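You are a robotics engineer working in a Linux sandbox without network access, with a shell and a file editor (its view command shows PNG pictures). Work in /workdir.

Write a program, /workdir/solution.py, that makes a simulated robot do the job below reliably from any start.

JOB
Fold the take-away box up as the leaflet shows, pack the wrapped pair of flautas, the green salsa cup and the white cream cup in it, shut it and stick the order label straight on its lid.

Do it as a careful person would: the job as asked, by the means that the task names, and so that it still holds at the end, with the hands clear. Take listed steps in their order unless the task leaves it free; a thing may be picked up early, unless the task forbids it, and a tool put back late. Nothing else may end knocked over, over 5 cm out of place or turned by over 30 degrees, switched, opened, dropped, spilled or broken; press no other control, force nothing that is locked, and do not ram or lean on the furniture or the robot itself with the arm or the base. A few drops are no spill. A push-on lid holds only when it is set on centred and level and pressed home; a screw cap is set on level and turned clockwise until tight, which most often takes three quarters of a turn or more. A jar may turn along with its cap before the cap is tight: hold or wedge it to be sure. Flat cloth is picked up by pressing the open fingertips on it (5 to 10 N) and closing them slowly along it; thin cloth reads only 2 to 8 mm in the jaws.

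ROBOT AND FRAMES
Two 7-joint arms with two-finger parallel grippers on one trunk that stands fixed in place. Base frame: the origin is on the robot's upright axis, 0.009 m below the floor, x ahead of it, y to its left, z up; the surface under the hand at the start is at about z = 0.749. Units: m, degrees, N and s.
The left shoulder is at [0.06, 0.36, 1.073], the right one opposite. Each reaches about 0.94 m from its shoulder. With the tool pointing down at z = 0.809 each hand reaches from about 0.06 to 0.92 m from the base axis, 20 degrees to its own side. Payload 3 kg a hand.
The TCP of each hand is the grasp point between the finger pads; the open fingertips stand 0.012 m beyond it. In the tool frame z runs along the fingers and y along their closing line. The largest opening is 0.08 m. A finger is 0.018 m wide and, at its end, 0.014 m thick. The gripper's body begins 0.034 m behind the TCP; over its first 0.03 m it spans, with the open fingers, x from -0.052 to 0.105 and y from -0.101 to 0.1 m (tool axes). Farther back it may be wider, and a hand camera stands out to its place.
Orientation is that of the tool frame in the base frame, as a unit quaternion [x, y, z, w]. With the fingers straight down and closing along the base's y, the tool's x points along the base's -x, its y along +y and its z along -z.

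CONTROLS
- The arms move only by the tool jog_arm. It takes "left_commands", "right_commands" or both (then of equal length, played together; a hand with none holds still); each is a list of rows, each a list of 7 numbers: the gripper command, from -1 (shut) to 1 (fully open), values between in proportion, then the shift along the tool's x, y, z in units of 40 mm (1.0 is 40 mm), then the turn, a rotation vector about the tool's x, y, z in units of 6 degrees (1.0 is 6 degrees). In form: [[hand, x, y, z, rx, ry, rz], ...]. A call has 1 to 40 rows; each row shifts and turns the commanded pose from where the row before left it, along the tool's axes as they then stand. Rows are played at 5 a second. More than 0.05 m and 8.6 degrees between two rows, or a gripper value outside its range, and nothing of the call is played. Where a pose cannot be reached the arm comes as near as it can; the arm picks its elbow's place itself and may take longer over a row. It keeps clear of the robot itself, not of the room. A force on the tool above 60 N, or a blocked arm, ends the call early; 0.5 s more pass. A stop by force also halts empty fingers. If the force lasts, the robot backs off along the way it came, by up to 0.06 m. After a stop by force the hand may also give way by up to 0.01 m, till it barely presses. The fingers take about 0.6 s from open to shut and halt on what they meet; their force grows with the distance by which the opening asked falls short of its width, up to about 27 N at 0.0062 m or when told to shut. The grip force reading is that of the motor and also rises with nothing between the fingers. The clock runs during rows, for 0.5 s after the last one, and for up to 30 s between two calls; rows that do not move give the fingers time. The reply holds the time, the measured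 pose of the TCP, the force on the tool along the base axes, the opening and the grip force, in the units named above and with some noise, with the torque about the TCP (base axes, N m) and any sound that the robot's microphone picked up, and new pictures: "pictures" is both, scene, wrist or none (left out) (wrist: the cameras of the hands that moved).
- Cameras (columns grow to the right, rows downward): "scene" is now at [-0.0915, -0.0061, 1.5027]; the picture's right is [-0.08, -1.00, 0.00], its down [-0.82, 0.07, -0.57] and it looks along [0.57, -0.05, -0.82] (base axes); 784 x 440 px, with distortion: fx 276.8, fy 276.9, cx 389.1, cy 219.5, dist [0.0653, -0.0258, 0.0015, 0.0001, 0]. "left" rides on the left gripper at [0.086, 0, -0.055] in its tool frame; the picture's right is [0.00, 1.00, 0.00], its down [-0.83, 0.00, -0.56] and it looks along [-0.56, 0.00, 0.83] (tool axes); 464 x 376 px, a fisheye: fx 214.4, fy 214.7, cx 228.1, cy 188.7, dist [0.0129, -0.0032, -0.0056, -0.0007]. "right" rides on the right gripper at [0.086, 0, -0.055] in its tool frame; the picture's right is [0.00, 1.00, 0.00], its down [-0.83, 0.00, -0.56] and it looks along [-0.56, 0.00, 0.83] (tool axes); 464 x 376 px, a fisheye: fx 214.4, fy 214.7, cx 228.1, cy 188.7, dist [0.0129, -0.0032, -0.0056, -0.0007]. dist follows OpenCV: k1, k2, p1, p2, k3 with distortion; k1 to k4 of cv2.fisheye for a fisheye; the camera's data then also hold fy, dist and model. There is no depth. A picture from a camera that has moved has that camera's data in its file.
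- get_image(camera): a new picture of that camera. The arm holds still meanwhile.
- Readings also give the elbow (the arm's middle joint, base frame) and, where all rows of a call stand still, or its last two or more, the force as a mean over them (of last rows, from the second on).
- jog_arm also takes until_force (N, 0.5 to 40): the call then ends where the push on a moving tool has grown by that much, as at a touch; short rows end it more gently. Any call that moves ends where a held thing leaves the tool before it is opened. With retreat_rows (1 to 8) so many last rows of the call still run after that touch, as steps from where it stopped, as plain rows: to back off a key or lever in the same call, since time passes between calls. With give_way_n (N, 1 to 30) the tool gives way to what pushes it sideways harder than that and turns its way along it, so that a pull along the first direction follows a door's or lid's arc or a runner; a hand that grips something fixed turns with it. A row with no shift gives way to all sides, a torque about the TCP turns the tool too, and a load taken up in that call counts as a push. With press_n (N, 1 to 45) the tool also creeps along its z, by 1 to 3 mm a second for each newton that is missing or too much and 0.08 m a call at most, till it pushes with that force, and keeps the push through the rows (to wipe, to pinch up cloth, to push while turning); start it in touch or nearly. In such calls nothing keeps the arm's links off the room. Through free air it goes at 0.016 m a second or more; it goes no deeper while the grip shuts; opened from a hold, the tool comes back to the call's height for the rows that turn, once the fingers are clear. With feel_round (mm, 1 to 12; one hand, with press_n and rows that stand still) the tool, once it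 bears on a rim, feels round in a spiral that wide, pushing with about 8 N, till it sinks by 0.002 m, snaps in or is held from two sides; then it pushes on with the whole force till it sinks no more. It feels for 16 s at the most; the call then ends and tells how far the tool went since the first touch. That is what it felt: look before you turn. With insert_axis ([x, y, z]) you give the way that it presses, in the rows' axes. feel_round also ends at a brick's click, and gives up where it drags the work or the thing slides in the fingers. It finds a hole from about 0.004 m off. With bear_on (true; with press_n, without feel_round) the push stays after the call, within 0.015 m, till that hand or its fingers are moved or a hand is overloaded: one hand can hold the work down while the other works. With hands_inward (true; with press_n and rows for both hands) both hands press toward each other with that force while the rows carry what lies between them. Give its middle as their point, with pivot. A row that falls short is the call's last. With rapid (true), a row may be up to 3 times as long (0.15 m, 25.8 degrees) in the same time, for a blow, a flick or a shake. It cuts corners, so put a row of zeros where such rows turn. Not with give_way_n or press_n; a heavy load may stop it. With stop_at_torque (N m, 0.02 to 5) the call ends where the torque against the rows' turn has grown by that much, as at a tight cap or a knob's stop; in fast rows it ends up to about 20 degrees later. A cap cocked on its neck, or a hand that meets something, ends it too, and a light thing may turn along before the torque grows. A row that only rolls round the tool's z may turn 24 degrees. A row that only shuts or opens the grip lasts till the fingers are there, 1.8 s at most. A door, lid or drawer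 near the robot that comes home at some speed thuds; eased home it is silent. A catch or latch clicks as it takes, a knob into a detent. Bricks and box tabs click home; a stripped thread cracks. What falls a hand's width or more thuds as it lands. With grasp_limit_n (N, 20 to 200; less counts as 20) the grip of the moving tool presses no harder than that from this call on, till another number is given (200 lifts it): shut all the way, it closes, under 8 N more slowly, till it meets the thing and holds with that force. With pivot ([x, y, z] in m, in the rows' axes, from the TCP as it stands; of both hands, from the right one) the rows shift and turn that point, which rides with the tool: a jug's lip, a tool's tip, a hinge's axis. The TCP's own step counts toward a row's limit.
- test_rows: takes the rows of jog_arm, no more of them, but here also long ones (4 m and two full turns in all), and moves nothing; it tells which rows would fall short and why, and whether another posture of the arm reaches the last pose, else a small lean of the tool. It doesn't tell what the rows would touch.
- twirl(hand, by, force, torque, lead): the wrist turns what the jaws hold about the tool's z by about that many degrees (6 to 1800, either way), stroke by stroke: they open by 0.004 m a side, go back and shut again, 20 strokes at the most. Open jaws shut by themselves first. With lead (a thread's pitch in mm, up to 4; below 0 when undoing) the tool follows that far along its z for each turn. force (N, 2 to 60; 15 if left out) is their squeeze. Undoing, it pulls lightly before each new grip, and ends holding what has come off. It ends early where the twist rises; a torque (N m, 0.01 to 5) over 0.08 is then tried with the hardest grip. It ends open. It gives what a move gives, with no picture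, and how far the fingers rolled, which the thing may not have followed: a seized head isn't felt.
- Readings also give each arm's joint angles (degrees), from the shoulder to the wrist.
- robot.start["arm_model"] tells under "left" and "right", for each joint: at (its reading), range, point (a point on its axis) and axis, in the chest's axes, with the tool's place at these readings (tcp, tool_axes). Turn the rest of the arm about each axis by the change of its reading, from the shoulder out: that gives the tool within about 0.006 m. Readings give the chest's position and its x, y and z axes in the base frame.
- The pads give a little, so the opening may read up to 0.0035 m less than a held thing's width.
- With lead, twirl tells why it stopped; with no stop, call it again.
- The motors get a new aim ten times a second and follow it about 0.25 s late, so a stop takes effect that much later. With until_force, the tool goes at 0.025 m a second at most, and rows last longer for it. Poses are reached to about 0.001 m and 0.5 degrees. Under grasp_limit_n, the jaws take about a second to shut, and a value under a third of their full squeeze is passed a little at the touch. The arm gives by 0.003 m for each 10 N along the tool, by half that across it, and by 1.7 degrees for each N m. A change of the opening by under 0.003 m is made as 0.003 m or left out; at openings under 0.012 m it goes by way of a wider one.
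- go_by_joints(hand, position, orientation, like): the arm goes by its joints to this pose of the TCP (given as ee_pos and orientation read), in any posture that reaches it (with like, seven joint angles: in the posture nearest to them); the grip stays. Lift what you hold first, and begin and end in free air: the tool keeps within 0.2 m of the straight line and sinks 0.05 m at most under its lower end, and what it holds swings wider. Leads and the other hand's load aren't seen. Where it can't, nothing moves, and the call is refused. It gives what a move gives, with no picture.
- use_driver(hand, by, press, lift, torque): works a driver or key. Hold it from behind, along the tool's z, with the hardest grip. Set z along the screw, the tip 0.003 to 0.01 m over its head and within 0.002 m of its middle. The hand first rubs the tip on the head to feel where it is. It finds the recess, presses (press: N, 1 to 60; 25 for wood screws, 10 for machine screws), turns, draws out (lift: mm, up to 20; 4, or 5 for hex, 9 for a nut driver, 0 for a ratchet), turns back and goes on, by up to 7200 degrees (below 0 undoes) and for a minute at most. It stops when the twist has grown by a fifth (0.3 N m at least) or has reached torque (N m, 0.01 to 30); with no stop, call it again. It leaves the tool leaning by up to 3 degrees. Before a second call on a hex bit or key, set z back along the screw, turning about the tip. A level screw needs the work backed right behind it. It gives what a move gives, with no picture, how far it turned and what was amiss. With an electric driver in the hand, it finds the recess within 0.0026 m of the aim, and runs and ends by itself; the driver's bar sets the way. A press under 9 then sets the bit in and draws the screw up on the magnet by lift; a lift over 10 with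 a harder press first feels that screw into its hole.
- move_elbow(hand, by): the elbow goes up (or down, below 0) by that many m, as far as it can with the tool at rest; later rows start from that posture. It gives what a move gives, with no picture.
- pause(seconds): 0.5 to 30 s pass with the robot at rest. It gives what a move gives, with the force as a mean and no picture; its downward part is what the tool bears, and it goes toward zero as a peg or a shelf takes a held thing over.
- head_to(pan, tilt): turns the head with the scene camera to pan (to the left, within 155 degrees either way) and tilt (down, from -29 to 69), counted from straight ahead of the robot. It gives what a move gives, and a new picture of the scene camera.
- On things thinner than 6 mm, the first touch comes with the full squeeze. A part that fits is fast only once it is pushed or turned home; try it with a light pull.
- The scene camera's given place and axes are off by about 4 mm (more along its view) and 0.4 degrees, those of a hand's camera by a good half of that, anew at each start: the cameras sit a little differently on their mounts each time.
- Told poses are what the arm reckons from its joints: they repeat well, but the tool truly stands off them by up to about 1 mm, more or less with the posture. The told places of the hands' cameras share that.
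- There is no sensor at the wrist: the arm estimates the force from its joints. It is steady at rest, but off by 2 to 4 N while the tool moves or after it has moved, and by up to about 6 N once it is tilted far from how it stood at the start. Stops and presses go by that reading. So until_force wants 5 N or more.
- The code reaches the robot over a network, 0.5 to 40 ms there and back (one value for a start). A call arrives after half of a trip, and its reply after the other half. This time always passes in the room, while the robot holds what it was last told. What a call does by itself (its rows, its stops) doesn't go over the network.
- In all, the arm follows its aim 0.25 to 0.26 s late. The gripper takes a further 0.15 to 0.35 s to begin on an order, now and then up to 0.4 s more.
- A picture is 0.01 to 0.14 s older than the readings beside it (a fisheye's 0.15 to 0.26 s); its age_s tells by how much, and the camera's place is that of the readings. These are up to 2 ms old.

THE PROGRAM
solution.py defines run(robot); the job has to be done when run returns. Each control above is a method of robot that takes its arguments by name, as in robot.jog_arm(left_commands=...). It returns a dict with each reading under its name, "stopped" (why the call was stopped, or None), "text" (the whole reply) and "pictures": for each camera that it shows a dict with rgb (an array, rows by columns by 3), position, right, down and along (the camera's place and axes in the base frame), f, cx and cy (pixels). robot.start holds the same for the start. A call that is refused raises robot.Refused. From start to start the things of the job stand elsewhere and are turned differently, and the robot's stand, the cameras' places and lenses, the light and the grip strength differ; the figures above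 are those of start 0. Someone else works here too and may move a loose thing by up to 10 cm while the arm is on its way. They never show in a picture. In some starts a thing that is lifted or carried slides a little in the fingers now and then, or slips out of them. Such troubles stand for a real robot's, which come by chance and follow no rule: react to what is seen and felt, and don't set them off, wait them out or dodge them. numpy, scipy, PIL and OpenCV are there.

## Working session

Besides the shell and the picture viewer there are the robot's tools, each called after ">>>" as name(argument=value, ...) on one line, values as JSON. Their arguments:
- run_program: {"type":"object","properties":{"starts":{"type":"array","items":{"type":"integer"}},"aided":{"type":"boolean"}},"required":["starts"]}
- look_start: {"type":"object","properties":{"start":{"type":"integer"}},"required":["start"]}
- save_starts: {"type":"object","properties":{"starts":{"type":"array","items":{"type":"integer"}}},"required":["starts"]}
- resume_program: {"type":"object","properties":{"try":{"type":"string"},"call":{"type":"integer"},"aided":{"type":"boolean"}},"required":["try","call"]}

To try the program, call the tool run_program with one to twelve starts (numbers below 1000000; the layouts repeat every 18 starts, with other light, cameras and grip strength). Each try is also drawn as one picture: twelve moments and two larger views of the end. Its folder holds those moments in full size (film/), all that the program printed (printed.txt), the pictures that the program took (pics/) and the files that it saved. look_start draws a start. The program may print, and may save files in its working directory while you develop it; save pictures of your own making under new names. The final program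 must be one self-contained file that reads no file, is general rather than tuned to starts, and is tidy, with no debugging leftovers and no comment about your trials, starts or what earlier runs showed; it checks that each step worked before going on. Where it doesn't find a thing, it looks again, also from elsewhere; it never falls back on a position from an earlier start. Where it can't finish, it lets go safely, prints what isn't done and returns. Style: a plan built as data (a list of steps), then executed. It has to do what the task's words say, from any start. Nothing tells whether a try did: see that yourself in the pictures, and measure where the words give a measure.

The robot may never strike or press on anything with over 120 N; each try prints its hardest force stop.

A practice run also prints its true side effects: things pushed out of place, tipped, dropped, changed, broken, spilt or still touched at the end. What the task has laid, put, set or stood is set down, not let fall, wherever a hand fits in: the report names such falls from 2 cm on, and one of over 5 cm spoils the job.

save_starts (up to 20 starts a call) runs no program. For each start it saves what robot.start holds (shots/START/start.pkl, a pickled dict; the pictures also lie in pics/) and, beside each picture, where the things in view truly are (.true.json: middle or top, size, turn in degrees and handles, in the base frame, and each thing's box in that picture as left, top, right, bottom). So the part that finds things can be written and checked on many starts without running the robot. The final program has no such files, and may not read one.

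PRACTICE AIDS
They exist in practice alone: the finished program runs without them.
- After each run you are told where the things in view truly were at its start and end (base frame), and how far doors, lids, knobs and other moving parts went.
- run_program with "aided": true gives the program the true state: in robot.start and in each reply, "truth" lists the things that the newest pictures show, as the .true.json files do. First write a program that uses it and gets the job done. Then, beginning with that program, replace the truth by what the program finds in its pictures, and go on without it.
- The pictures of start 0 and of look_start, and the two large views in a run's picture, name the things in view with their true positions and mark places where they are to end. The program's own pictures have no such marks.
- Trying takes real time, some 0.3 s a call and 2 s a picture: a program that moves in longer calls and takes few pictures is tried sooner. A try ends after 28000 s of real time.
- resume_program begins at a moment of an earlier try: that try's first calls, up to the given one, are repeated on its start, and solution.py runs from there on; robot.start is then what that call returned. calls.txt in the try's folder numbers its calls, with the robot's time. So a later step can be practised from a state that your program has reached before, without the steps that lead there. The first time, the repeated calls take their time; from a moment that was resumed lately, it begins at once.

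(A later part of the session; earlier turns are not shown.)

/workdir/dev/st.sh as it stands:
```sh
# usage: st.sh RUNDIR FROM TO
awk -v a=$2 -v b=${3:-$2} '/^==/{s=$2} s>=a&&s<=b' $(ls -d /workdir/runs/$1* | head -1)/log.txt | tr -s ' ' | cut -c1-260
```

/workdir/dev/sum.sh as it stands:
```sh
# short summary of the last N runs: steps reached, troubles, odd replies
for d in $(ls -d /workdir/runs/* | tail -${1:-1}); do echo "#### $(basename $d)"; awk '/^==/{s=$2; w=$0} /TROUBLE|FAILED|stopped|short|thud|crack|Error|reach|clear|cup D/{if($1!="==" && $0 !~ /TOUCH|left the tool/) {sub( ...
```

>>> run_program(starts=[1,3,4,5,6,7,0,8], aided=true)

```text
start 1: the program ran to its end; ended at 557 s after 368 calls; force stops 0; side effects: order label does not stay where it was left; picture: runs/085_start1/film.png
truly, at the start (base frame, m): take-away box middle [0.5, -0.256, 0.743], turned -62.0 degrees; wrapped pair of flautas middle [0.57, 0.17, 0.762], turned -91.0 degrees; take-away box inside top [0.504, -0.255, 0.744], turned -62.0 degrees; green salsa cup middle [0.477, 0.214, 0.762], turned -91.0 degrees; white cream cup middle [0.475, 0.13, 0.762], turned -91.0 degrees; order label middle [0.431, -0.565, 0.817], turned -98.0 degrees; pink prep board middle [0.516, 0.171, 0.745], turned -91.0 degrees; take-away box front wall middle [0.418, -0.3, 0.743], turned to 0.0 degrees (shut 90.0, open 0.0); take-away box right front ear middle [0.476, -0.407, 0.743], turned to -0.0 degrees (shut 90.0, open 0.0); take-away box left lid wing middle [0.613, -0.073, 0.743], turned to 0.0 degrees (shut 90.0, open 0.0); take-away box right outer wall middle [0.561, -0.372, 0.743], turned to 0.0 degrees (shut 90.0, open 0.0); label feeder middle [0.456, -0.568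, 0.779], turned -98.0 degrees; take-away box left front ear middle [0.362, -0.191, 0.743], turned to -0.0 degrees (shut 90.0, open 0.0); take-away box left back ear middle [0.525, -0.105, 0.743], turned to 0.0 degrees (shut 90.0, open 0.0); take-away box right wall top middle [0.577, -0.402, 0.743], turned to 0.0 degrees (shut 90.0, open 0.0); take-away box left inner wall middle [0.408, -0.08, 0.743], turned to 0.0 degrees (shut 90.0, open 0.0)
truly, at the end (base frame, m): take-away box middle [0.472, -0.008, 0.743], turned -86.0 degrees; wrapped pair of flautas middle [0.503, -0.01, 0.757], turned -86.0 degrees; take-away box inside top [0.476, -0.008, 0.744], turned -86.0 degrees; green salsa cup middle [0.445, -0.07, 0.757], turned -25.0 degrees; white cream cup middle [0.44, 0.021, 0.757], turned -59.0 degrees; order label middle [0.407, -0.28, 0.851], turned -56.0 degrees; take-away box tuck flap middle [0.409, -0.013, 0.866], turned to 56.7 degrees (shut 90.0, open 0.0); take-away box lid middle [0.484, -0.008, 0.841], turned to 53.3 degrees (shut 90.0, open 0.0); take-away box right lid wing middle [0.475, -0.096, 0.822], turned to 88.2 degrees (shut 90.0, open 0.0); take-away box right wall top middle [0.478, -0.103, 0.806], turned to 89.0 degrees (shut 90.0, open 0.0); take-away box right inner wall middle [0.478, -0.1, 0.775], turned to 90.3 degrees (shut 90.0, open 0.0); take-away box front wall middle [0.411, -0.013, 0.774], turned to 90.9 degrees (shut 90.0, open 0.0); take-away box right outer wall middle [0.479, -0.107, 0.775], turned to 89.6 degrees (shut 90.0, open 0.0); take-away box left lid wing middle [0.463, 0.079, 0.822], turned to 88.2 degrees (shut 90.0, open 0.0); take-away box back wall middle [0.533, -0.004, 0.775], turned to 91.1 degrees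 (shut 90.0, open 0.0); take-away box left wall top middle [0.465, 0.087, 0.806], turned to 90.0 degrees (shut 90.0, open 0.0)
truly, parts that move: take-away box front wall turns from 90 (shut) to 0 (open) degrees: 0 at the start, -12.6 to 91.1 on the way, 90.9 at the end; take-away box right front ear turns from 90 (shut) to 0 (open) degrees: -0 at the start, -0 to 139.4 on the way, 89.6 at the end; take-away box left lid wing turns from 90 (shut) to 0 (open) degrees: 0 at the start, -3.8 to 145.4 on the way, 88.2 at the end; take-away box right outer wall turns from 90 (shut) to 0 (open) degrees: 0 at the start, 0 to 91 on the way, 89.6 at the end; take-away box left front ear turns from 90 (shut) to 0 (open) degrees: -0 at the start, -0 to 139.2 on the way, 89.5 at the end; take-away box left back ear turns from 90 (shut) to 0 (open) degrees: 0 at the start, 0 to 136.1 on the way, 89.5 at the end; take-away box right wall top turns from 90 (shut) to 0 (open) degrees: 0 at the start, 0 to 99.5 on the way, 89 at the end; take-away box left inner wall turns from 90 (shut) to 0 (open) degrees: 0 at the start, 0 to 110.1 on the way, 89.3 at the end
Trying to press the label: the label is not on the lid

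start 3: the program ran to its end; ended at 629 s after 418 calls; force stops 0; side effects: none; picture: runs/085_start3/film.png
truly, at the start (base frame, m): take-away box middle [0.405, -0.004, 0.738], turned -112.0 degrees; wrapped pair of flautas middle [0.313, 0.335, 0.758], turned 85.0 degrees; take-away box inside top [0.408, -0.006, 0.74], turned -112.0 degrees; green salsa cup middle [0.408, 0.286, 0.757], turned 85.0 degrees; white cream cup middle [0.415, 0.367, 0.757], turned 85.0 degrees; order label middle [0.51, -0.446, 0.812], turned -47.0 degrees; take-away box tuck flap middle [0.657, -0.106, 0.738], turned to -0.0 degrees (shut 90.0, open 0.0); take-away box left inner wall middle [0.479, 0.181, 0.738], turned to 0.0 degrees (shut 90.0, open 0.0); take-away box left wall top middle [0.466, 0.149, 0.738], turned to 0.0 degrees (shut 90.0, open 0.0); pink prep board middle [0.37, 0.33, 0.741], turned 85.0 degrees; take-away box lid middle [0.576, -0.073, 0.738], turned to -0.0 degrees (shut 90.0, open 0.0); take-away box right lid wing middle [0.535, -0.176, 0.738], turned to 0.0 degrees (shut 90.0, open 0.0); take-away box left outer wall middle [0.453, 0.117, 0.738], turned to 0.0 degrees (shut 90.0, open 0.0); take-away box left front ear middle [0.365, 0.144, 0.738], turned to -0.0 degrees (shut 90.0, open 0.0); take-away box left back ear middle [0.535, 0.075, 0.738], turned to 0.0 degrees (shut 90.0, open 0.0); striped tortilla cloth middle [0.578, 0.501, 0.755], its own corners [[0.688, 0.477, 0.741], [0.628, 0.551, 0.743], [0.534, 0.468, 0.744], [0.616, 0.501, 0.759]], 19% lying open
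truly, at the end (base frame, m): order label middle [0.45, -0.023, 0.801], turned -91.0 degrees; take-away box left wall top middle [0.443, 0.109, 0.801], turned to 90.6 degrees (shut 90.0, open 0.0); take-away box right wall top middle [0.443, -0.081, 0.801], turned to 91.0 degrees (shut 90.0, open 0.0); take-away box left outer wall middle [0.443, 0.113, 0.77], turned to 89.6 degrees (shut 90.0, open 0.0); take-away box right outer wall middle [0.443, -0.084, 0.77], turned to 89.6 degrees (shut 90.0, open 0.0); take-away box left lid wing middle [0.444, 0.102, 0.775], turned to 89.0 degrees (shut 90.0, open 0.0); take-away box right lid wing middle [0.444, -0.073, 0.775], turned to 89.0 degrees (shut 90.0, open 0.0); take-away box left inner wall middle [0.443, 0.106, 0.77], turned to 88.8 degrees (shut 90.0, open 0.0); take-away box right inner wall middle [0.443, -0.077, 0.77], turned to 88.3 degrees (shut 90.0, open 0.0); pink prep board middle [0.37, 0.33, 0.741], turned 85.0 degrees; take-away box lid middle [0.444, 0.014, 0.799], turned to 91.5 degrees (shut 90.0, open 0.0); take-away box front wall middle [0.381, 0.014, 0.769], turned to 89.4 degrees (shut 90.0, open 0.0); take-away box tuck flap middle [0.384, 0.014, 0.768], turned to 88.1 degrees (shut 90.0, open 0.0); label feeder middle [0.529, -0.428, 0.774], turned -47.0 degrees; striped tortilla cloth middle [0.578, 0.501, 0.755], its own corners [[0.688, 0.477, 0.741], [0.628, 0.551, 0.743], [0.534, 0.468, 0.744], [0.616, 0.501, 0.759]], 19% lying open
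truly, parts that move: take-away box tuck flap turns from 90 (shut) to 0 (open) degrees: -0 at the start, -0 to 124.5 on the way, 88.1 at the end; take-away box left inner wall turns from 90 (shut) to 0 (open) degrees: 0 at the start, 0 to 110.3 on the way, 88.8 at the end; take-away box left wall top turns from 90 (shut) to 0 (open) degrees: 0 at the start, 0 to 99.1 on the way, 90.6 at the end; take-away box lid turns from 90 (shut) to 0 (open) degrees: -0 at the start, -99.9 to 91.5 on the way, 91.5 at the end; take-away box right lid wing turns from 90 (shut) to 0 (open) degrees: 0 at the start, -2.3 to 145.9 on the way, 89 at the end; take-away box left outer wall turns from 90 (shut) to 0 (open) degrees: 0 at the start, -0.1 to 90.4 on the way, 89.6 at the end; take-away box left front ear turns from 90 (shut) to 0 (open) degrees: -0 at the start, -0 to 143.2 on the way, 89.5 at the end; take-away box left back ear turns from 90 (shut) to 0 (open) degrees: 0 at the start, 0 to 135.1 on the way, 89.5 at the end

start 4: the program ran to its end; ended at 603 s after 410 calls; force stops 0; side effects: none; picture: runs/085_start4/film.png
truly, at the start (base frame, m): take-away box middle [0.425, -0.015, 0.746], turned -76.0 degrees; wrapped pair of flautas middle [0.558, 0.384, 0.766], turned -82.0 degrees; take-away box inside top [0.429, -0.014, 0.747], turned -76.0 degrees; green salsa cup middle [0.46, 0.411, 0.765], turned -82.0 degrees; white cream cup middle [0.47, 0.332, 0.765], turned -82.0 degrees; order label middle [0.485, -0.372, 0.819], turned -89.0 degrees; pink prep board middle [0.504, 0.377, 0.748], turned -82.0 degrees; striped tortilla cloth middle [0.73, 0.521, 0.762], its own corners [[0.833, 0.476, 0.748], [0.788, 0.56, 0.751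], [0.68, 0.497, 0.752], [0.767, 0.514, 0.767]], 19% lying open; take-away box right lid wing middle [0.632, -0.078, 0.746], turned to 0.0 degrees (shut 90.0, open 0.0); take-away box right back ear middle [0.544, -0.112, 0.746], turned to 0.0 degrees (shut 90.0, open 0.0); box leaflet middle [0.891, -0.002, 0.877], turned -90.0 degrees; label feeder middle [0.511, -0.372, 0.782], turned -89.0 degrees; take-away box left inner wall middle [0.377, 0.178, 0.746], turned to 0.0 degrees (shut 90.0, open 0.0); take-away box right inner wall middle [0.473, -0.209, 0.746], turned to 0.0 degrees (shut 90.0, open 0.0); take-away box right wall top middle [0.465, -0.175, 0.746], turned to 0.0 degrees (shut 90.0, open 0.0); take-away box right outer wall middle [0.456, -0.141, 0.746], turned to 0.0 degrees (shut 90.0, open 0.0)
truly, at the end (base frame, m): order label middle [0.458, 0.082, 0.808], turned -91.0 degrees; take-away box right wall top middle [0.45, 0.021, 0.809], turned to 88.0 degrees (shut 90.0, open 0.0); take-away box left wall top middle [0.451, 0.212, 0.808], turned to 92.2 degrees (shut 90.0, open 0.0); take-away box right outer wall middle [0.45, 0.018, 0.777], turned to 89.6 degrees (shut 90.0, open 0.0); take-away box left outer wall middle [0.451, 0.215, 0.777], turned to 89.6 degrees (shut 90.0, open 0.0); take-away box right lid wing middle [0.451, 0.029, 0.783], turned to 89.1 degrees (shut 90.0, open 0.0); take-away box left lid wing middle [0.452, 0.204, 0.783], turned to 89.0 degrees (shut 90.0, open 0.0); take-away box right inner wall middle [0.45, 0.025, 0.778], turned to 91.3 degrees (shut 90.0, open 0.0); take-away box left inner wall middle [0.451, 0.208, 0.777], turned to 87.2 degrees (shut 90.0, open 0.0); pink prep board middle [0.504, 0.377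, 0.748], turned -82.0 degrees; take-away box lid middle [0.451, 0.116, 0.806], turned to 91.5 degrees (shut 90.0, open 0.0); take-away box front wall middle [0.389, 0.117, 0.777], turned to 89.4 degrees (shut 90.0, open 0.0); take-away box tuck flap middle [0.392, 0.117, 0.776], turned to 88.1 degrees (shut 90.0, open 0.0); label feeder middle [0.511, -0.372, 0.782], turned -89.0 degrees; striped tortilla cloth middle [0.73, 0.521, 0.762], its own corners [[0.833, 0.476, 0.748], [0.788, 0.56, 0.751], [0.68, 0.497, 0.752], [0.767, 0.514, 0.767]], 19% lying open
truly, parts that move: take-away box right lid wing turns from 90 (shut) to 0 (open) degrees: 0 at the start, -0.3 to 148 on the way, 89.1 at the end; take-away box right back ear turns from 90 (shut) to 0 (open) degrees: 0 at the start, 0 to 132.5 on the way, 89.5 at the end; take-away box left inner wall turns from 90 (shut) to 0 (open) degrees: 0 at the start, 0 to 109.4 on the way, 87.2 at the end; take-away box right inner wall turns from 90 (shut) to 0 (open) degrees: 0 at the start, 0 to 110.1 on the way, 91.3 at the end; take-away box right wall top turns from 90 (shut) to 0 (open) degrees: 0 at the start, 0 to 99.5 on the way, 88 at the end; take-away box right outer wall turns from 90 (shut) to 0 (open) degrees: 0 at the start, 0 to 90.9 on the way, 89.6 at the end; take-away box left back ear turns from 90 (shut) to 0 (open) degrees: 0 at the start, -0.1 to 145 on the way, 89.6 at the end; take-away box left lid wing turns from 90 (shut) to 0 (open) degrees: 0 at the start, -4.9 to 144.7 on the way, 89 at the end

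start 5: the program ran to its end; ended at 289 s after 173 calls; force stops 1, the hardest at 60 N; side effects: order box right side is still touched; order box right inner is still touched; picture: runs/085_start5/film.png
truly, at the start (base frame, m): take-away box middle [0.393, -0.104, 0.746], turned -121.0 degrees; wrapped pair of flautas middle [0.416, 0.273, 0.766], turned 8.0 degrees; take-away box inside top [0.396, -0.106, 0.748], turned -121.0 degrees; green salsa cup middle [0.389, 0.175, 0.766], turned 8.0 degrees; white cream cup middle [0.469, 0.186, 0.766], turned 8.0 degrees; order label middle [0.417, -0.53, 0.82], turned -77.0 degrees; take-away box right lid wing middle [0.495, -0.294, 0.746], turned to 0.0 degrees (shut 90.0, open 0.0); take-away box tuck flap middle [0.626, -0.244, 0.746], turned to -0.0 degrees (shut 90.0, open 0.0); take-away box lid middle [0.551, -0.199, 0.746], turned to -0.0 degrees (shut 90.0, open 0.0); label feeder middle [0.443, -0.524, 0.782], turned -77.0 degrees; take-away box right back ear middle [0.408, -0.256, 0.746], turned to 0.0 degrees (shut 90.0, open 0.0); take-away box left inner wall middle [0.495, 0.067, 0.746], turned to 0.0 degrees (shut 90.0, open 0.0); striped tortilla cloth middle [0.602, 0.394, 0.763], its own corners [[0.71, 0.364, 0.749], [0.654, 0.441, 0.752], [0.556, 0.364, 0.752], [0.64, 0.392, 0.767]], 19% lying open; pink prep board middle [0.423, 0.22, 0.749], turned 8.0 degrees; take-away box left wall top middle [0.477, 0.037, 0.746], turned to 0.0 degrees (shut 90.0, open 0.0); take-away box back wall middle [0.473, -0.152, 0.746], turned to -0.0 degrees (shut 90.0, open 0.0)
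truly, at the end (base frame, m): take-away box middle [0.444, -0.169, 0.746], turned -90.0 degrees; wrapped pair of flautas middle [0.416, 0.273, 0.766], turned 8.0 degrees; take-away box inside top [0.448, -0.169, 0.748], turned -90.0 degrees; green salsa cup middle [0.389, 0.175, 0.766], turned 8.0 degrees; white cream cup middle [0.469, 0.186, 0.766], turned 8.0 degrees; order label middle [0.417, -0.53, 0.82], turned -77.0 degrees; take-away box right inner wall middle [0.443, -0.261, 0.779], turned to 92.2 degrees (shut 90.0, open 0.0); take-away box right outer wall middle [0.443, -0.268, 0.778], turned to 89.9 degrees (shut 90.0, open 0.0); take-away box right wall top middle [0.443, -0.264, 0.809], turned to 88.2 degrees (shut 90.0, open 0.0); take-away box left lid wing middle [0.505, -0.059, 0.87], turned to -1.3 degrees (shut 90.0, open 0.0); take-away box front wall middle [0.382, -0.169, 0.778], turned to 89.3 degrees (shut 90.0, open 0.0); take-away box right lid wing middle [0.482, -0.26, 0.87], turned to 80.8 degrees (shut 90.0, open 0.0); take-away box left wall top middle [0.444, -0.074, 0.809], turned to 93.0 degrees (shut 90.0, open 0.0); take-away box left outer wall middle [0.444, -0.071, 0.778], turned to 89.6 degrees (shut 90.0, open 0.0); take-away box back wall middle [0.505, -0.169, 0.778], turned to 90.6 degrees (shut 90.0, open 0.0); take-away box left inner wall middle [0.444, -0.078, 0.778], turned to 86.3 degrees (shut 90.0, open 0.0)
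truly, parts that move: take-away box right lid wing turns from 90 (shut) to 0 (open) degrees: 0 at the start, 0 to 145 on the way, 80.8 at the end; take-away box tuck flap turns from 90 (shut) to 0 (open) degrees: -0 at the start, -0 to -0 on the way, -0 at the end; take-away box lid turns from 90 (shut) to 0 (open) degrees: -0 at the start, -1.3 to 0.5 on the way, -1.3 at the end; take-away box right back ear turns from 90 (shut) to 0 (open) degrees: 0 at the start, 0 to 128.8 on the way, 89.6 at the end; take-away box left inner wall turns from 90 (shut) to 0 (open) degrees: 0 at the start, -1.9 to 110.6 on the way, 86.3 at the end; take-away box left wall top turns from 90 (shut) to 0 (open) degrees: 0 at the start, 0 to 98.9 on the way, 93 at the end; take-away box back wall turns from 90 (shut) to 0 (open) degrees: -0 at the start, -0 to 129.7 on the way, 90.6 at the end; take-away box left front ear turns from 90 (shut) to 0 (open) degrees: -0 at the start, -0 to 140.5 on the way, 89.5 at the end
Trying to fold the left wing: stopped in row 2 (right hand): the force on the tool passed its limit at 60 N (the readings are from after the stop); the commanded pose is now the measured one

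start 6: the program ran to its end; ended at 615 s after 413 calls; force stops 0; side effects: none; picture: runs/085_start6/film.png
truly, at the start (base frame, m): take-away box middle [0.438, -0.119, 0.732], turned -45.0 degrees; wrapped pair of flautas middle [0.424, 0.421, 0.753], turned -25.0 degrees; take-away box inside top [0.44, -0.116, 0.734], turned -45.0 degrees; green salsa cup middle [0.352, 0.355, 0.752], turned -25.0 degrees; white cream cup middle [0.421, 0.323, 0.752], turned -25.0 degrees; order label middle [0.381, -0.426, 0.806], turned -105.0 degrees; take-away box right back ear middle [0.589, -0.139, 0.732], turned to 0.0 degrees (shut 90.0, open 0.0); take-away box right lid wing middle [0.646, -0.064, 0.732], turned to 0.0 degrees (shut 90.0, open 0.0); take-away box right wall top middle [0.555, -0.235, 0.732], turned to 0.0 degrees (shut 90.0, open 0.0); take-away box right outer wall middle [0.53, -0.21, 0.732], turned to 0.0 degrees (shut 90.0, open 0.0); box leaflet middle [0.855, -0.06, 0.864], turned -82.0 degrees; take-away box right inner wall middle [0.579, -0.259, 0.732], turned to 0.0 degrees (shut 90.0, open 0.0); take-away box back wall middle [0.503, -0.052, 0.732], turned to -0.0 degrees (shut 90.0, open 0.0); take-away box lid middle [0.567, 0.013, 0.732], turned to 0.0 degrees (shut 90.0, open 0.0); take-away box tuck flap middle [0.629, 0.075, 0.732], turned to -0.0 degrees (shut 90.0, open 0.0); pink prep board middle [0.402, 0.373, 0.735], turned -25.0 degrees
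truly, at the end (base frame, m): order label middle [0.441, 0.03, 0.795], turned -91.0 degrees; take-away box right wall top middle [0.436, -0.028, 0.796], turned to 88.2 degrees (shut 90.0, open 0.0); take-away box left wall top middle [0.439, 0.163, 0.795], turned to 90.5 degrees (shut 90.0, open 0.0); take-away box left outer wall middle [0.44, 0.166, 0.764], turned to 89.6 degrees (shut 90.0, open 0.0); take-away box right outer wall middle [0.436, -0.031, 0.764], turned to 89.6 degrees (shut 90.0, open 0.0); take-away box left lid wing middle [0.44, 0.155, 0.77], turned to 89.1 degrees (shut 90.0, open 0.0); take-away box right lid wing middle [0.437, -0.02, 0.77], turned to 89.1 degrees (shut 90.0, open 0.0); take-away box right inner wall middle [0.436, -0.024, 0.765], turned to 91.2 degrees (shut 90.0, open 0.0); take-away box left inner wall middle [0.439, 0.159, 0.764], turned to 88.9 degrees (shut 90.0, open 0.0); pink prep board middle [0.402, 0.374, 0.735], turned -25.0 degrees; take-away box lid middle [0.439, 0.068, 0.793], turned to 91.5 degrees (shut 90.0, open 0.0); take-away box front wall middle [0.376, 0.069, 0.764], turned to 89.4 degrees (shut 90.0, open 0.0); take-away box tuck flap middle [0.379, 0.069, 0.763], turned to 88.1 degrees (shut 90.0, open 0.0); label feeder middle [0.406, -0.433, 0.768], turned -104.0 degrees; striped tortilla cloth middle [0.652, 0.456, 0.749], its own corners [[0.755, 0.413, 0.735], [0.709, 0.496, 0.738], [0.602, 0.432, 0.739], [0.689, 0.45, 0.753]], 19% lying open
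truly, parts that move: take-away box right back ear turns from 90 (shut) to 0 (open) degrees: 0 at the start, 0 to 131 on the way, 89.5 at the end; take-away box right lid wing turns from 90 (shut) to 0 (open) degrees: 0 at the start, -0.6 to 144.9 on the way, 89.1 at the end; take-away box right wall top turns from 90 (shut) to 0 (open) degrees: 0 at the start, 0 to 99.3 on the way, 88.2 at the end; take-away box right outer wall turns from 90 (shut) to 0 (open) degrees: 0 at the start, 0 to 90.9 on the way, 89.6 at the end; take-away box right inner wall turns from 90 (shut) to 0 (open) degrees: 0 at the start, 0 to 114.1 on the way, 91.2 at the end; take-away box back wall turns from 90 (shut) to 0 (open) degrees: -0 at the start, -0 to 135.3 on the way, 90.7 at the end; take-away box lid turns from 90 (shut) to 0 (open) degrees: 0 at the start, -100.9 to 91.5 on the way, 91.5 at the end; take-away box tuck flap turns from 90 (shut) to 0 (open) degrees: -0 at the start, -0 to 124.7 on the way, 88.1 at the end

start 7: the program ran to its end; ended at 618 s after 407 calls; force stops 0; side effects: none; picture: runs/085_start7/film.png
truly, at the start (base frame, m): take-away box middle [0.571, -0.103, 0.742], turned -148.0 degrees; wrapped pair of flautas middle [0.519, 0.273, 0.761], turned 2.0 degrees; take-away box inside top [0.573, -0.106, 0.743], turned -148.0 degrees; green salsa cup middle [0.48, 0.174, 0.761], turned 2.0 degrees; white cream cup middle [0.565, 0.177, 0.761], turned 2.0 degrees; order label middle [0.439, -0.562, 0.815], turned -115.0 degrees; pink prep board middle [0.521, 0.217, 0.744], turned 2.0 degrees; take-away box lid middle [0.668, -0.26, 0.742], turned to 0.0 degrees (shut 90.0, open 0.0); take-away box back wall middle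 [0.62, -0.182, 0.742], turned to -0.0 degrees (shut 90.0, open 0.0); take-away box right lid wing middle [0.574, -0.318, 0.742], turned to 0.0 degrees (shut 90.0, open 0.0); take-away box right back ear middle [0.515, -0.245, 0.742], turned to 0.0 degrees (shut 90.0, open 0.0); take-away box tuck flap middle [0.714, -0.335, 0.742], turned to -0.0 degrees (shut 90.0, open 0.0); take-away box left front ear middle [0.627, 0.04, 0.742], turned to -0.0 degrees (shut 90.0, open 0.0); take-away box left lid wing middle [0.762, -0.203, 0.742], turned to 0.0 degrees (shut 90.0, open 0.0); take-away box right outer wall middle [0.46, -0.171, 0.742], turned to 0.0 degrees (shut 90.0, open 0.0); take-away box left back ear middle [0.723, -0.117, 0.742], turned to 0.0 degrees (shut 90.0, open 0.0)
truly, at the end (base frame, m): order label middle [0.481, -0.054, 0.804], turned -92.0 degrees; take-away box right wall top middle [0.472, -0.117, 0.805], turned to 85.0 degrees (shut 90.0, open 0.0); take-away box left wall top middle [0.475, 0.074, 0.805], turned to 88.3 degrees (shut 90.0, open 0.0); take-away box right outer wall middle [0.472, -0.12, 0.773], turned to 89.6 degrees (shut 90.0, open 0.0); take-away box left outer wall middle [0.475, 0.077, 0.773], turned to 89.6 degrees (shut 90.0, open 0.0); take-away box right lid wing middle [0.473, -0.109, 0.779], turned to 89.1 degrees (shut 90.0, open 0.0); take-away box right inner wall middle [0.472, -0.113, 0.774], turned to 94.3 degrees (shut 90.0, open 0.0); take-away box left lid wing middle [0.475, 0.066, 0.779], turned to 89.1 degrees (shut 90.0, open 0.0); pink prep board middle [0.521, 0.217, 0.744], turned 2.0 degrees; take-away box left inner wall middle [0.475, 0.07, 0.774], turned to 91.0 degrees (shut 90.0, open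 0.0); take-away box lid middle [0.474, -0.021, 0.802], turned to 91.5 degrees (shut 90.0, open 0.0); take-away box front wall middle [0.412, -0.021, 0.773], turned to 89.4 degrees (shut 90.0, open 0.0); take-away box tuck flap middle [0.415, -0.021, 0.772], turned to 88.1 degrees (shut 90.0, open 0.0); label feeder middle [0.462, -0.573, 0.778], turned -116.0 degrees; striped tortilla cloth middle [0.804, 0.313, 0.758], its own corners [[0.905, 0.265, 0.744], [0.863, 0.35, 0.747], [0.753, 0.291, 0.748], [0.841, 0.305, 0.763]], 19% lying open
truly, parts that move: take-away box lid turns from 90 (shut) to 0 (open) degrees: 0 at the start, -99.7 to 91.5 on the way, 91.5 at the end; take-away box back wall turns from 90 (shut) to 0 (open) degrees: -0 at the start, -0 to 134.6 on the way, 90.7 at the end; take-away box right lid wing turns from 90 (shut) to 0 (open) degrees: 0 at the start, 0 to 147.6 on the way, 89.1 at the end; take-away box right back ear turns from 90 (shut) to 0 (open) degrees: 0 at the start, 0 to 130.4 on the way, 89.6 at the end; take-away box tuck flap turns from 90 (shut) to 0 (open) degrees: -0 at the start, -0 to 124.2 on the way, 88.1 at the end; take-away box left front ear turns from 90 (shut) to 0 (open) degrees: -0 at the start, -0 to 138.5 on the way, 89.5 at the end; take-away box left lid wing turns from 90 (shut) to 0 (open) degrees: 0 at the start, -4.4 to 145.6 on the way, 89.1 at the end; take-away box right outer wall turns from 90 (shut) to 0 (open) degrees: 0 at the start, 0 to 90.9 on the way, 89.6 at the end

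start 0: the program ran to its end; ended at 619 s after 409 calls; force stops 0; side effects: none; picture: runs/085_start0/film.png
truly, at the start (base frame, m): take-away box middle [0.387, -0.082, 0.75], turned -80.0 degrees; wrapped pair of flautas middle [0.486, 0.282, 0.77], turned -81.0 degrees; take-away box inside top [0.391, -0.081, 0.752], turned -80.0 degrees; green salsa cup middle [0.379, 0.308, 0.769], turned -81.0 degrees; white cream cup middle [0.393, 0.223, 0.769], turned -81.0 degrees; order label middle [0.407, -0.47, 0.824], turned -85.0 degrees; pink prep board middle [0.428, 0.272, 0.753], turned -81.0 degrees; take-away box right back ear middle [0.498, -0.187, 0.75], turned to 0.0 degrees (shut 90.0, open 0.0); take-away box right outer wall middle [0.409, -0.21, 0.75], turned to 0.0 degrees (shut 90.0, open 0.0); take-away box right wall top middle [0.415, -0.244, 0.75], turned to 0.0 degrees (shut 90.0, open 0.0); take-away box right lid wing middle [0.588, -0.159, 0.75], turned to 0.0 degrees (shut 90.0, open 0.0); take-away box back wall middle [0.478, -0.066, 0.75], turned to -0.0 degrees (shut 90.0, open 0.0); take-away box right inner wall middle [0.42, -0.278, 0.75], turned to 0.0 degrees (shut 90.0, open 0.0); striped tortilla cloth middle [0.624, 0.428, 0.767], its own corners [[0.728, 0.387, 0.753], [0.68, 0.469, 0.755], [0.574, 0.402, 0.756], [0.661, 0.422, 0.771]], 19% lying open; take-away box lid middle [0.568, -0.051, 0.75], turned to -0.0 degrees (shut 90.0, open 0.0); take-away box right front ear middle [0.317, -0.218, 0.75], turned to -0.0 degrees (shut 90.0, open 0.0)
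truly, at the end (base frame, m): order label middle [0.422, -0.017, 0.813], turned -91.0 degrees; take-away box right wall top middle [0.416, -0.077, 0.813], turned to 88.8 degrees (shut 90.0, open 0.0); take-away box left wall top middle [0.415, 0.113, 0.813], turned to 89.7 degrees (shut 90.0, open 0.0); pink prep board middle [0.428, 0.272, 0.753], turned -81.0 degrees; take-away box right outer wall middle [0.416, -0.08, 0.782], turned to 89.6 degrees (shut 90.0, open 0.0); take-away box left outer wall middle [0.415, 0.117, 0.782], turned to 89.6 degrees (shut 90.0, open 0.0); take-away box right lid wing middle [0.417, -0.069, 0.787], turned to 89.1 degrees (shut 90.0, open 0.0); take-away box left lid wing middle [0.416, 0.106, 0.787], turned to 89.1 degrees (shut 90.0, open 0.0); take-away box right inner wall middle [0.416, -0.073, 0.782], turned to 90.6 degrees (shut 90.0, open 0.0); take-away box left inner wall middle [0.415, 0.11, 0.782], turned to 89.7 degrees (shut 90.0, open 0.0); take-away box lid middle [0.416, 0.018, 0.811], turned to 91.5 degrees (shut 90.0, open 0.0); take-away box front wall middle [0.354, 0.018, 0.781], turned to 89.4 degrees (shut 90.0, open 0.0); take-away box tuck flap middle [0.357, 0.018, 0.78], turned to 88.1 degrees (shut 90.0, open 0.0); label feeder middle [0.433, -0.468, 0.786], turned -85.0 degrees; striped tortilla cloth middle [0.624, 0.428, 0.767], its own corners [[0.728, 0.387, 0.753], [0.68, 0.469, 0.755], [0.574, 0.402, 0.756], [0.661, 0.422, 0.771]], 19% lying open; box leaflet middle [0.822, -0.069, 0.881], turned -96.0 degrees
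truly, parts that move: take-away box right back ear turns from 90 (shut) to 0 (open) degrees: 0 at the start, 0 to 128.5 on the way, 89.5 at the end; take-away box right outer wall turns from 90 (shut) to 0 (open) degrees: 0 at the start, -0.2 to 90.8 on the way, 89.6 at the end; take-away box right wall top turns from 90 (shut) to 0 (open) degrees: 0 at the start, 0 to 98.9 on the way, 88.8 at the end; take-away box right lid wing turns from 90 (shut) to 0 (open) degrees: 0 at the start, 0 to 145.8 on the way, 89.1 at the end; take-away box back wall turns from 90 (shut) to 0 (open) degrees: -0 at the start, -0 to 134.4 on the way, 90.7 at the end; take-away box right inner wall turns from 90 (shut) to 0 (open) degrees: 0 at the start, 0 to 109.7 on the way, 90.6 at the end; take-away box lid turns from 90 (shut) to 0 (open) degrees: -0 at the start, -100.5 to 91.5 on the way, 91.5 at the end; take-away box right front ear turns from 90 (shut) to 0 (open) degrees: -0 at the start, -0 to 139.3 on the way, 89.5 at the end

start 8: the program ran to its end; ended at 69 s after 49 calls; force stops 0; side effects: order box front is still touched; picture: runs/085_start8/film.png
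truly, at the start (base frame, m): take-away box middle [0.448, -0.156, 0.75], turned -39.0 degrees; wrapped pair of flautas middle [0.579, 0.287, 0.77], turned -91.0 degrees; take-away box inside top [0.45, -0.153, 0.752], turned -39.0 degrees; green salsa cup middle [0.479, 0.327, 0.769], turned -91.0 degrees; white cream cup middle [0.479, 0.25, 0.769], turned -91.0 degrees; order label middle [0.404, -0.467, 0.824], turned -87.0 degrees; pink prep board middle [0.521, 0.288, 0.753], turned -91.0 degrees; take-away box tuck flap middle [0.618, 0.056, 0.75], turned to -0.0 degrees (shut 90.0, open 0.0); take-away box right outer wall middle [0.55, -0.238, 0.75], turned to 0.0 degrees (shut 90.0, open 0.0); take-away box right front ear middle [0.486, -0.304, 0.75], turned to -0.0 degrees (shut 90.0, open 0.0); take-away box right wall top middle [0.577, -0.259, 0.75], turned to 0.0 degrees (shut 90.0, open 0.0); take-away box front wall middle [0.39, -0.229, 0.75], turned to 0.0 degrees (shut 90.0, open 0.0); take-away box left lid wing middle [0.477, 0.057, 0.75], turned to 0.0 degrees (shut 90.0, open 0.0); take-away box right inner wall middle [0.604, -0.281, 0.75], turned to 0.0 degrees (shut 90.0, open 0.0); striped tortilla cloth middle [0.722, 0.422, 0.767], its own corners [[0.824, 0.377, 0.753], [0.78, 0.461, 0.756], [0.671, 0.399, 0.757], [0.759, 0.415, 0.771]], 19% lying open; take-away box right back ear middle [0.601, -0.161, 0.75], turned to 0.0 degrees (shut 90.0, open 0.0)
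truly, at the end (base frame, m): take-away box middle [0.45, -0.044, 0.751], turned -90.0 degrees; wrapped pair of flautas middle [0.579, 0.287, 0.77], turned -91.0 degrees; take-away box inside top [0.454, -0.044, 0.753], turned -90.0 degrees; green salsa cup middle [0.479, 0.327, 0.769], turned -91.0 degrees; white cream cup middle [0.479, 0.25, 0.769], turned -91.0 degrees; order label middle [0.404, -0.467, 0.824], turned -87.0 degrees; take-away box left front ear middle [0.388, 0.079, 0.782], turned to 0.1 degrees (shut 90.0, open 0.0); take-away box front wall middle [0.388, -0.044, 0.783], turned to 88.3 degrees (shut 90.0, open 0.0); take-away box left outer wall middle [0.45, 0.086, 0.751], turned to 0.5 degrees (shut 90.0, open 0.0); take-away box left wall top middle [0.45, 0.121, 0.752], turned to -0.0 degrees (shut 90.0, open 0.0); take-away box left inner wall middle [0.45, 0.156, 0.752], turned to -0.0 degrees (shut 90.0, open 0.0); take-away box left back ear middle [0.539, 0.079, 0.764], turned to 0.2 degrees (shut 90.0, open 0.0); take-away box back wall middle [0.54, -0.044, 0.765], turned to 27.0 degrees (shut 90.0, open 0.0); take-away box right front ear middle [0.388, -0.166, 0.782], turned to 0.1 degrees (shut 90.0, open 0.0); take-away box right inner wall middle [0.45, -0.243, 0.752], turned to 0.0 degrees (shut 90.0, open 0.0); take-away box right wall top middle [0.45, -0.208, 0.752], turned to 0.0 degrees (shut 90.0, open 0.0)
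truly, parts that move: take-away box tuck flap turns from 90 (shut) to 0 (open) degrees: -0 at the start, -0 to -0 on the way, -0 at the end; take-away box right outer wall turns from 90 (shut) to 0 (open) degrees: 0 at the start, 0 to 1.1 on the way, 0.5 at the end; take-away box right front ear turns from 90 (shut) to 0 (open) degrees: -0 at the start, -0 to 0.1 on the way, 0.1 at the end; take-away box right wall top turns from 90 (shut) to 0 (open) degrees: 0 at the start, 0 to 0 on the way, 0 at the end; take-away box front wall turns from 90 (shut) to 0 (open) degrees: 0 at the start, 0 to 88.4 on the way, 88.3 at the end; take-away box left lid wing turns from 90 (shut) to 0 (open) degrees: 0 at the start, 0 to 0.1 on the way, 0.1 at the end; take-away box right inner wall turns from 90 (shut) to 0 (open) degrees: 0 at the start, 0 to 0 on the way, 0 at the end; take-away box right back ear turns from 90 (shut) to 0 (open) degrees: 0 at the start, 0 to 0.3 on the way, 0.3 at the end
Trying to bend the back and front walls up: the back wall does not stay up
```

```bash
cd /workdir; sh dev/sum.sh 8; sh dev/st.sh 085_start8 2 3 | cut -c1-220; sh dev/st.sh 085_start5 19 21 | cut -c1-260;  sh dev/st.sh 085_start1 30 36 | cut -c1-300
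```

```text
#### 085_start0
26: cup D 58.8 58.0 2
27: cup D 59.1 58.0 2
END box[-2 0 1] y-1 t0 BW=90 L=91 TF=88 flaut[31 -6 16] y0 t0 salsa[-25 -54 15] y60 t0 cream[-27 30 15] y39 t0 label[5 -35 64] y-2 t2
#### 085_start1
26: cup D 53.8 54.0 2
27: cup D 53.9 54.0 2
35:TROUBLE the label is not on the lid
== 35 press the label @363
#### 085_start3
25: t348 L[0 0 110] d[-0 3 1] w69.9 left SHORT: row 12 (row 12: joint 4 at its end (1 is at the shoulder); short by 0.004 m and 2.0 degrees) 
25: t358 L[0 0 100] d[0 1 -17] w48.1 g8 left SHORT: row 5 (row 5: joint 4 at its end (1 is at the shoulder); short by 0.018 m and 0.0 degrees) 
26: cup D 50.1 50.0 2
27: cup D 50.6 50.0 2
END box[-1 1 1] y0 t0 BW=90 L=90 RIW=88 flaut[33 1 16] y0 t0 salsa[-26 -60 15] y56 t0 cream[-25 32 15] y25 t0 label[6 -36 64] y-1 t2
#### 085_start4
26: cup D 52.1 52.0 2
27: cup D 52.0 52.0 2
END box[1 -0 2] y0 t0 BW=90 L=91 LIW=87 LWT=92 RWT=88 TF=88 flaut[33 -13 16] y-1 t0 salsa[-26 -61 16] y62 t0 cream[-25 21 16] y37 t0 label[8 -34 64] y-1 t2
#### 085_start5
21: t288 L[86 127 106] d[2 28 -0] w0.0 stopped in row 2 (right hand): the force on the tool passed its limit at 60 N (the readings are from after the stop); the commanded pose is now the measur
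21:TROUBLE stopped in row 2 (right hand): the force on the tool passed its limit at 60 N (the readings are from after the stop); the commanded pose is now the measured one
== 21 fold the left wing @168
#### 085_start6
26: cup D 57.6 58.0 2
27: cup D 58.0 58.0 2
END box[-0 1 0] y-0 t0 BW=91 L=91 RWT=88 TF=88 flaut[32 -2 15] y-0 t0 salsa[-23 -56 14] y-85 t0 cream[-23 26 14] y-86 t0 label[4 -37 63] y-0 t2
#### 085_start7
26: cup D 51.6 51.0 2
27: cup D 51.8 51.0 2
END box[-1 -0 2] y-0 t0 BW=90 L=91 LWT=88 RIW=94 RWT=85 TF=88 flaut[31 1 16] y-0 t0 salsa[-29 -60 16] y-60 t0 cream[-26 29 16] y-57 t0 label[7 -33 64] y-1 t2
#### 085_start8
3:TROUBLE the back wall does not stay up
== 3 bend the back and front walls up @38
== 2 take the front wall @29
 t36 R[95 -38 13] w80.0 L[-130 75 31] d[-2 0 -1] w80.0 
 t38 R[95 -38 -4] d[2 2 7] w80.0 F[-3 -1 20] 
 t39 L[-123 75 1] w80.0 
 t42 L[-76 75 125] w80.0 
 t42 L[-34 75 133] w80.0 
 t45 L[-34 75 133] w4.0 
 t46 L[-34 75 133] w2.9 
 t48 R[155 -238 163] w80.0 
 t50 R[433 -436 949] w80.0 
== 3 bend the back and front walls up @38
 t52 L[24 75 174] w2.9 
 t53 L[61 75 167] w2.9 
 t59 L[170 75 121] d[0 2 1] w2.9 
 t62 L[-24 75 141] w2.9 
 t64 L[-62 75 45] w2.9 
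 t67 L[-62 75 45] w2.9 R[-20 -205 170] w80.0 
 look 6 right box[0 1 2] y0 t1 BW=27 FW=88
 box [451 -45 0] moved 1 err [ 0.9 -0.9 0.1] BW 27/27
TROUBLE the back wall does not stay up
 look 7 left right box[-1 1 2] y-0 t1 BW=27 FW=88
GAVE UP
== 19 hold the right wall @158
 look 14 left right box[-2 0 1] y0 t0 LWT=93 RIW=92 RLW=81 RWT=87
 box [447 -20 1] moved 1 err [ 1.7 0.4 -0.3] L 2/nan
 t275 R[-40 -95 92] w28.1 
 look 15 left right box[-2 -0 1] y0 t0 BW=91 RIW=92 RLW=81 RWT=87
 box [447 -20 1] moved 0 err [ 1.8 0.4 -0.1] 
 t278 R[-40 -95 32] w28.1 
 t280 R[-40 -95 32] w9.4 g54 
== 20 make room @167
 t283 R[-40 -95 32] d[0 2 0] w9.4 g55 F[-3 5 6] 
== 21 fold the left wing @168
 t287 L[88 160 106] w0.0 
 t288 L[86 127 106] d[2 28 -0] w0.0 stopped in row 2 (right hand): the force on the tool passed its limit at 60 N (the readings are from after the stop); the commanded pose is now the measured one 
TROUBLE stopped in row 2 (right hand): the force on the tool passed its limit at 60 N (the readings are from after the stop); the commanded pose is now the measured one
 look 16 left right box[-2 1 1] y0 t0 BW=92 LWT=93 RIW=92 RLW=81 RWT=88
GAVE UP
== 30 raise the lid @300
 t469 L[185 20 216] w59.8 
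 t471 L[185 20 96] w59.8 
 t476 L[63 20 170] w59.8 
 t478 L[147 20 214] w59.8 
 t481 L[70 150 215] w79.9 
 look 38 left box[-1 1 1] y0 t0 BW=91 LLW=81 RLW=81 TF=70 flaut[32 -1 16] y0 t0 salsa[-24 -55 15] y63 t0 cream[-26 32 15] y28 t0
 box [448 -53 -0] moved 3 err [-1.3 -1.3 -0.4] L -25/nan TF 66/70
== 31 shut the lid @307
 t484 L[95 10 258] w61.9 :: box[1 1 1] y0 t0 BW=91 L=-28 RLW=81 TF=70 flaut[34 -0 16] y0 t0 salsa[-21 -55 15] y63 t0 cream[-24 32 15] y28 t0
 t486 L[47 10 176] d[0 -1 2] w61.9 :: box[1 1 1] y0 t0 BW=91 L=-21 LLW=81 RLW=81 TF=114 flaut[34 -0 16] y0 t0 salsa[-21 -55 15] y63 t0 cream[-24 32 15] y28 t0
 t489 L[68 10 160] w39.8 g3 :: box[1 1 1] y0 t0 BW=91 L=-4 LLW=81 RLW=81 TF=112 flaut[34 -0 16] y0 t0 salsa[-21 -55 15] y63 t0 cream[-24 32 15] y28 t0
 t490 L[68 10 150] w47.9 :: box[1 1 1] y0 t0 BW=91 LLW=81 RLW=81 TF=113 flaut[34 -0 16] y0 t0 salsa[-21 -55 15] y63 t0 cream[-24 32 15] y28 t0
 t492 R[-37 -94 32] w26.5 :: box[1 1 1] y0 t0 BW=91 LLW=81 RLW=81 TF=113 flaut[34 -0 15] y0 t0 salsa[-21 -55 15] y63 t0 cream[-24 32 15] y28 t0
 t493 R[-40 -94 92] w26.5 :: box[1 1 1] y0 t0 BW=91 LLW=81 RLW=81 TF=113 flaut[34 -0 15] y0 t0 salsa[-21 -55 15] y63 t0 cream[-24 32 15] y28 t0
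 t494 R[-20 -205 170] w79.9 :: box[1 1 1] y0 t0 BW=91 LLW=81 RLW=81 TF=113 flaut[34 -0 15] y0 t0 salsa[-21 -55 15] y63 t0 cream[-24 32 15] y28 t0
 by joints right [0 -13 9 159 45 39 -28] None
 t499 L[35 10 106] w73.8 :: box[0 1 1] y0 t0 BW=91 L=31 LLW=85 RLW=85 TF=109 flaut[33 -0 15] y0 t0 salsa[-22 -55 15] y63 t0 cream[-25 32 15] y28 t0
 t501 L[27 10 92] w69.4 :: box[-1 1 1] y0 t0 BW=90 L=54 LLW=88 RLW=88 TF=119 flaut[33 -0 15] y0 t0 salsa[-23 -55 15] y63 t0 cream[-26 32 15] y28 t0
 t502 L[21 10 85] w67.3 g4 :: box[-2 1 1] y0 t0 BW=91 L=64 LLW=88 RLW=88 TF=123 flaut[32 -0 15] y0 t0 salsa[-24 -55 15] y62 t0 cream[-27 32 15] y28 t0
 t505 L[12 10 65] d[9 -1 23] w79.9 stopped in row 10 (left hand): TOUCH :: box[-4 0 1] y0 t0 BW=91 L=58 LLW=88 RLW=88 flaut[30 -1 15] y0 t0 salsa[-26 -57 15] y62 t0 cream[-29 32 15] y28 t0
 t506 L[12 10 105] w79.9 :: box[-9 1 1] y0 t0 BW=91 L=44 LLW=88 RLW=88 TF=72 flaut[25 1 15] y0 t0 salsa[-31 -56 15] y63 t0 cream[-34 33 15] y28 t0
 t508 L[70 150 215] d[2 1 -2] w79.9 :: box[-10 12 1] y-5 t0 BW=90 L=19 LLW=82 RLW=82 TF=72 flaut[24 8 15] y-5 t0 salsa[-37 -44 15] y58 t0 cream[-32 46 15] y24 t0
== 32 check the lid @334
 t511 L[-20 205 170] w79.9 
 look 39 left right box[-10 12 1] y-5 t0 BW=92 LLW=82 RLW=82 TF=72 flaut[24 8 15] y-5 t0 salsa[-37 -44 15] y58 t0 cream[-32 46 15] y24 t0
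 box [439 -42 -5] moved 19 err [ 1.1 -0.6 0.1] L 90/nan
== 33 take the label @338
 t514 R[442 -564 927] w79.9 
 look 40 right box[-1 1 1] y-0 t0 BW=90 L=19 LLW=82 TF=72 flaut[33 -1 15] y-0 t0 salsa[-24 -58 15] y63 t0 cream[-26 33 15] y29 t0
 label [432 -565 -8] err [ 0.7 0.2 -0. ]
 label [432 -565 -8] err [ 0.7 0.2 -0. ]
 t518 R[-53 -56 0] w40.1 
 t519 R[-48 -26 0] w40.1 
 t521 R[-48 -26 0] d[-1 1 6] w0.3 F[-4 4 16] 
 t525 R[4 -26 112] w0.0 
== 34 lay the label @345
 t532 R[-35 -60 185] d[1 -1 -3] w0.3 L[70 40 200] w79.9 
 t534 R[-35 -60 120] w0.3 F[-3 0 6] 
 t535 L[75 -30 150] w79.9 
 look 41 left right box[21 33 1] y8 t0 BW=90 L=47 RLW=88 TF=110 flaut[54 33 15] y7 t0 salsa[1 -29 15] y69 t0 cream[-10 60 15] y35 t0 label[7 -80 116] y-1 t107
 t538 R[-32 -60 110] w0.3 
 t539 L[50 -36 100] w36.4 
 t540 L[50 -36 72] d[3 -1 14] w37.1 g2 F[-3 5 27] 
 t542 L[50 -36 63] d[5 -1 20] w37.1 g4 F[-3 7 38] 
 t545 R[-32 -60 110] d[-2 -1 -4] w24.5 
 t547 R[-76 -60 110] w24.5 
 t550 R[-20 -205 170] w79.9 
 t552 L[50 -36 72] w36.0 
 t553 L[0 -20 150] w79.6 
 look 42 left right box[30 36 1] y9 t0 BW=91 L=53 LLW=88 RLW=88 TF=57 flaut[61 37 15] y9 t0 salsa[8 -28 15] y70 t0 cream[-4 63 15] y36 t0 label[-6 -231 110] y50 t76
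 box [471 -10 4] moved 54 err [-1.3 -1.4 -0.2] L 91/53
== 35 press the label @363
 look 43 left box[1 1 1] y0 t0 BW=91 L=53 LLW=88 RLW=88 TF=57 flaut[32 -3 15] y0 t0 salsa[-30 -59 15] y61 t0 cream[-29 33 15] y27 t0 label[-77 -262 109] y34 t84
 label None 
TROUBLE the label is not on the lid
 look 44 left right box[1 1 1] y0 t0 BW=91 L=53 LLW=88 RLW=88 TF=57 flaut[32 -3 15] y0 t0 salsa[-30 -59 15] y61 t0 cream[-29 33 15] y27 t0 label[-81 -266 109] y29 t89
GAVE UP
```

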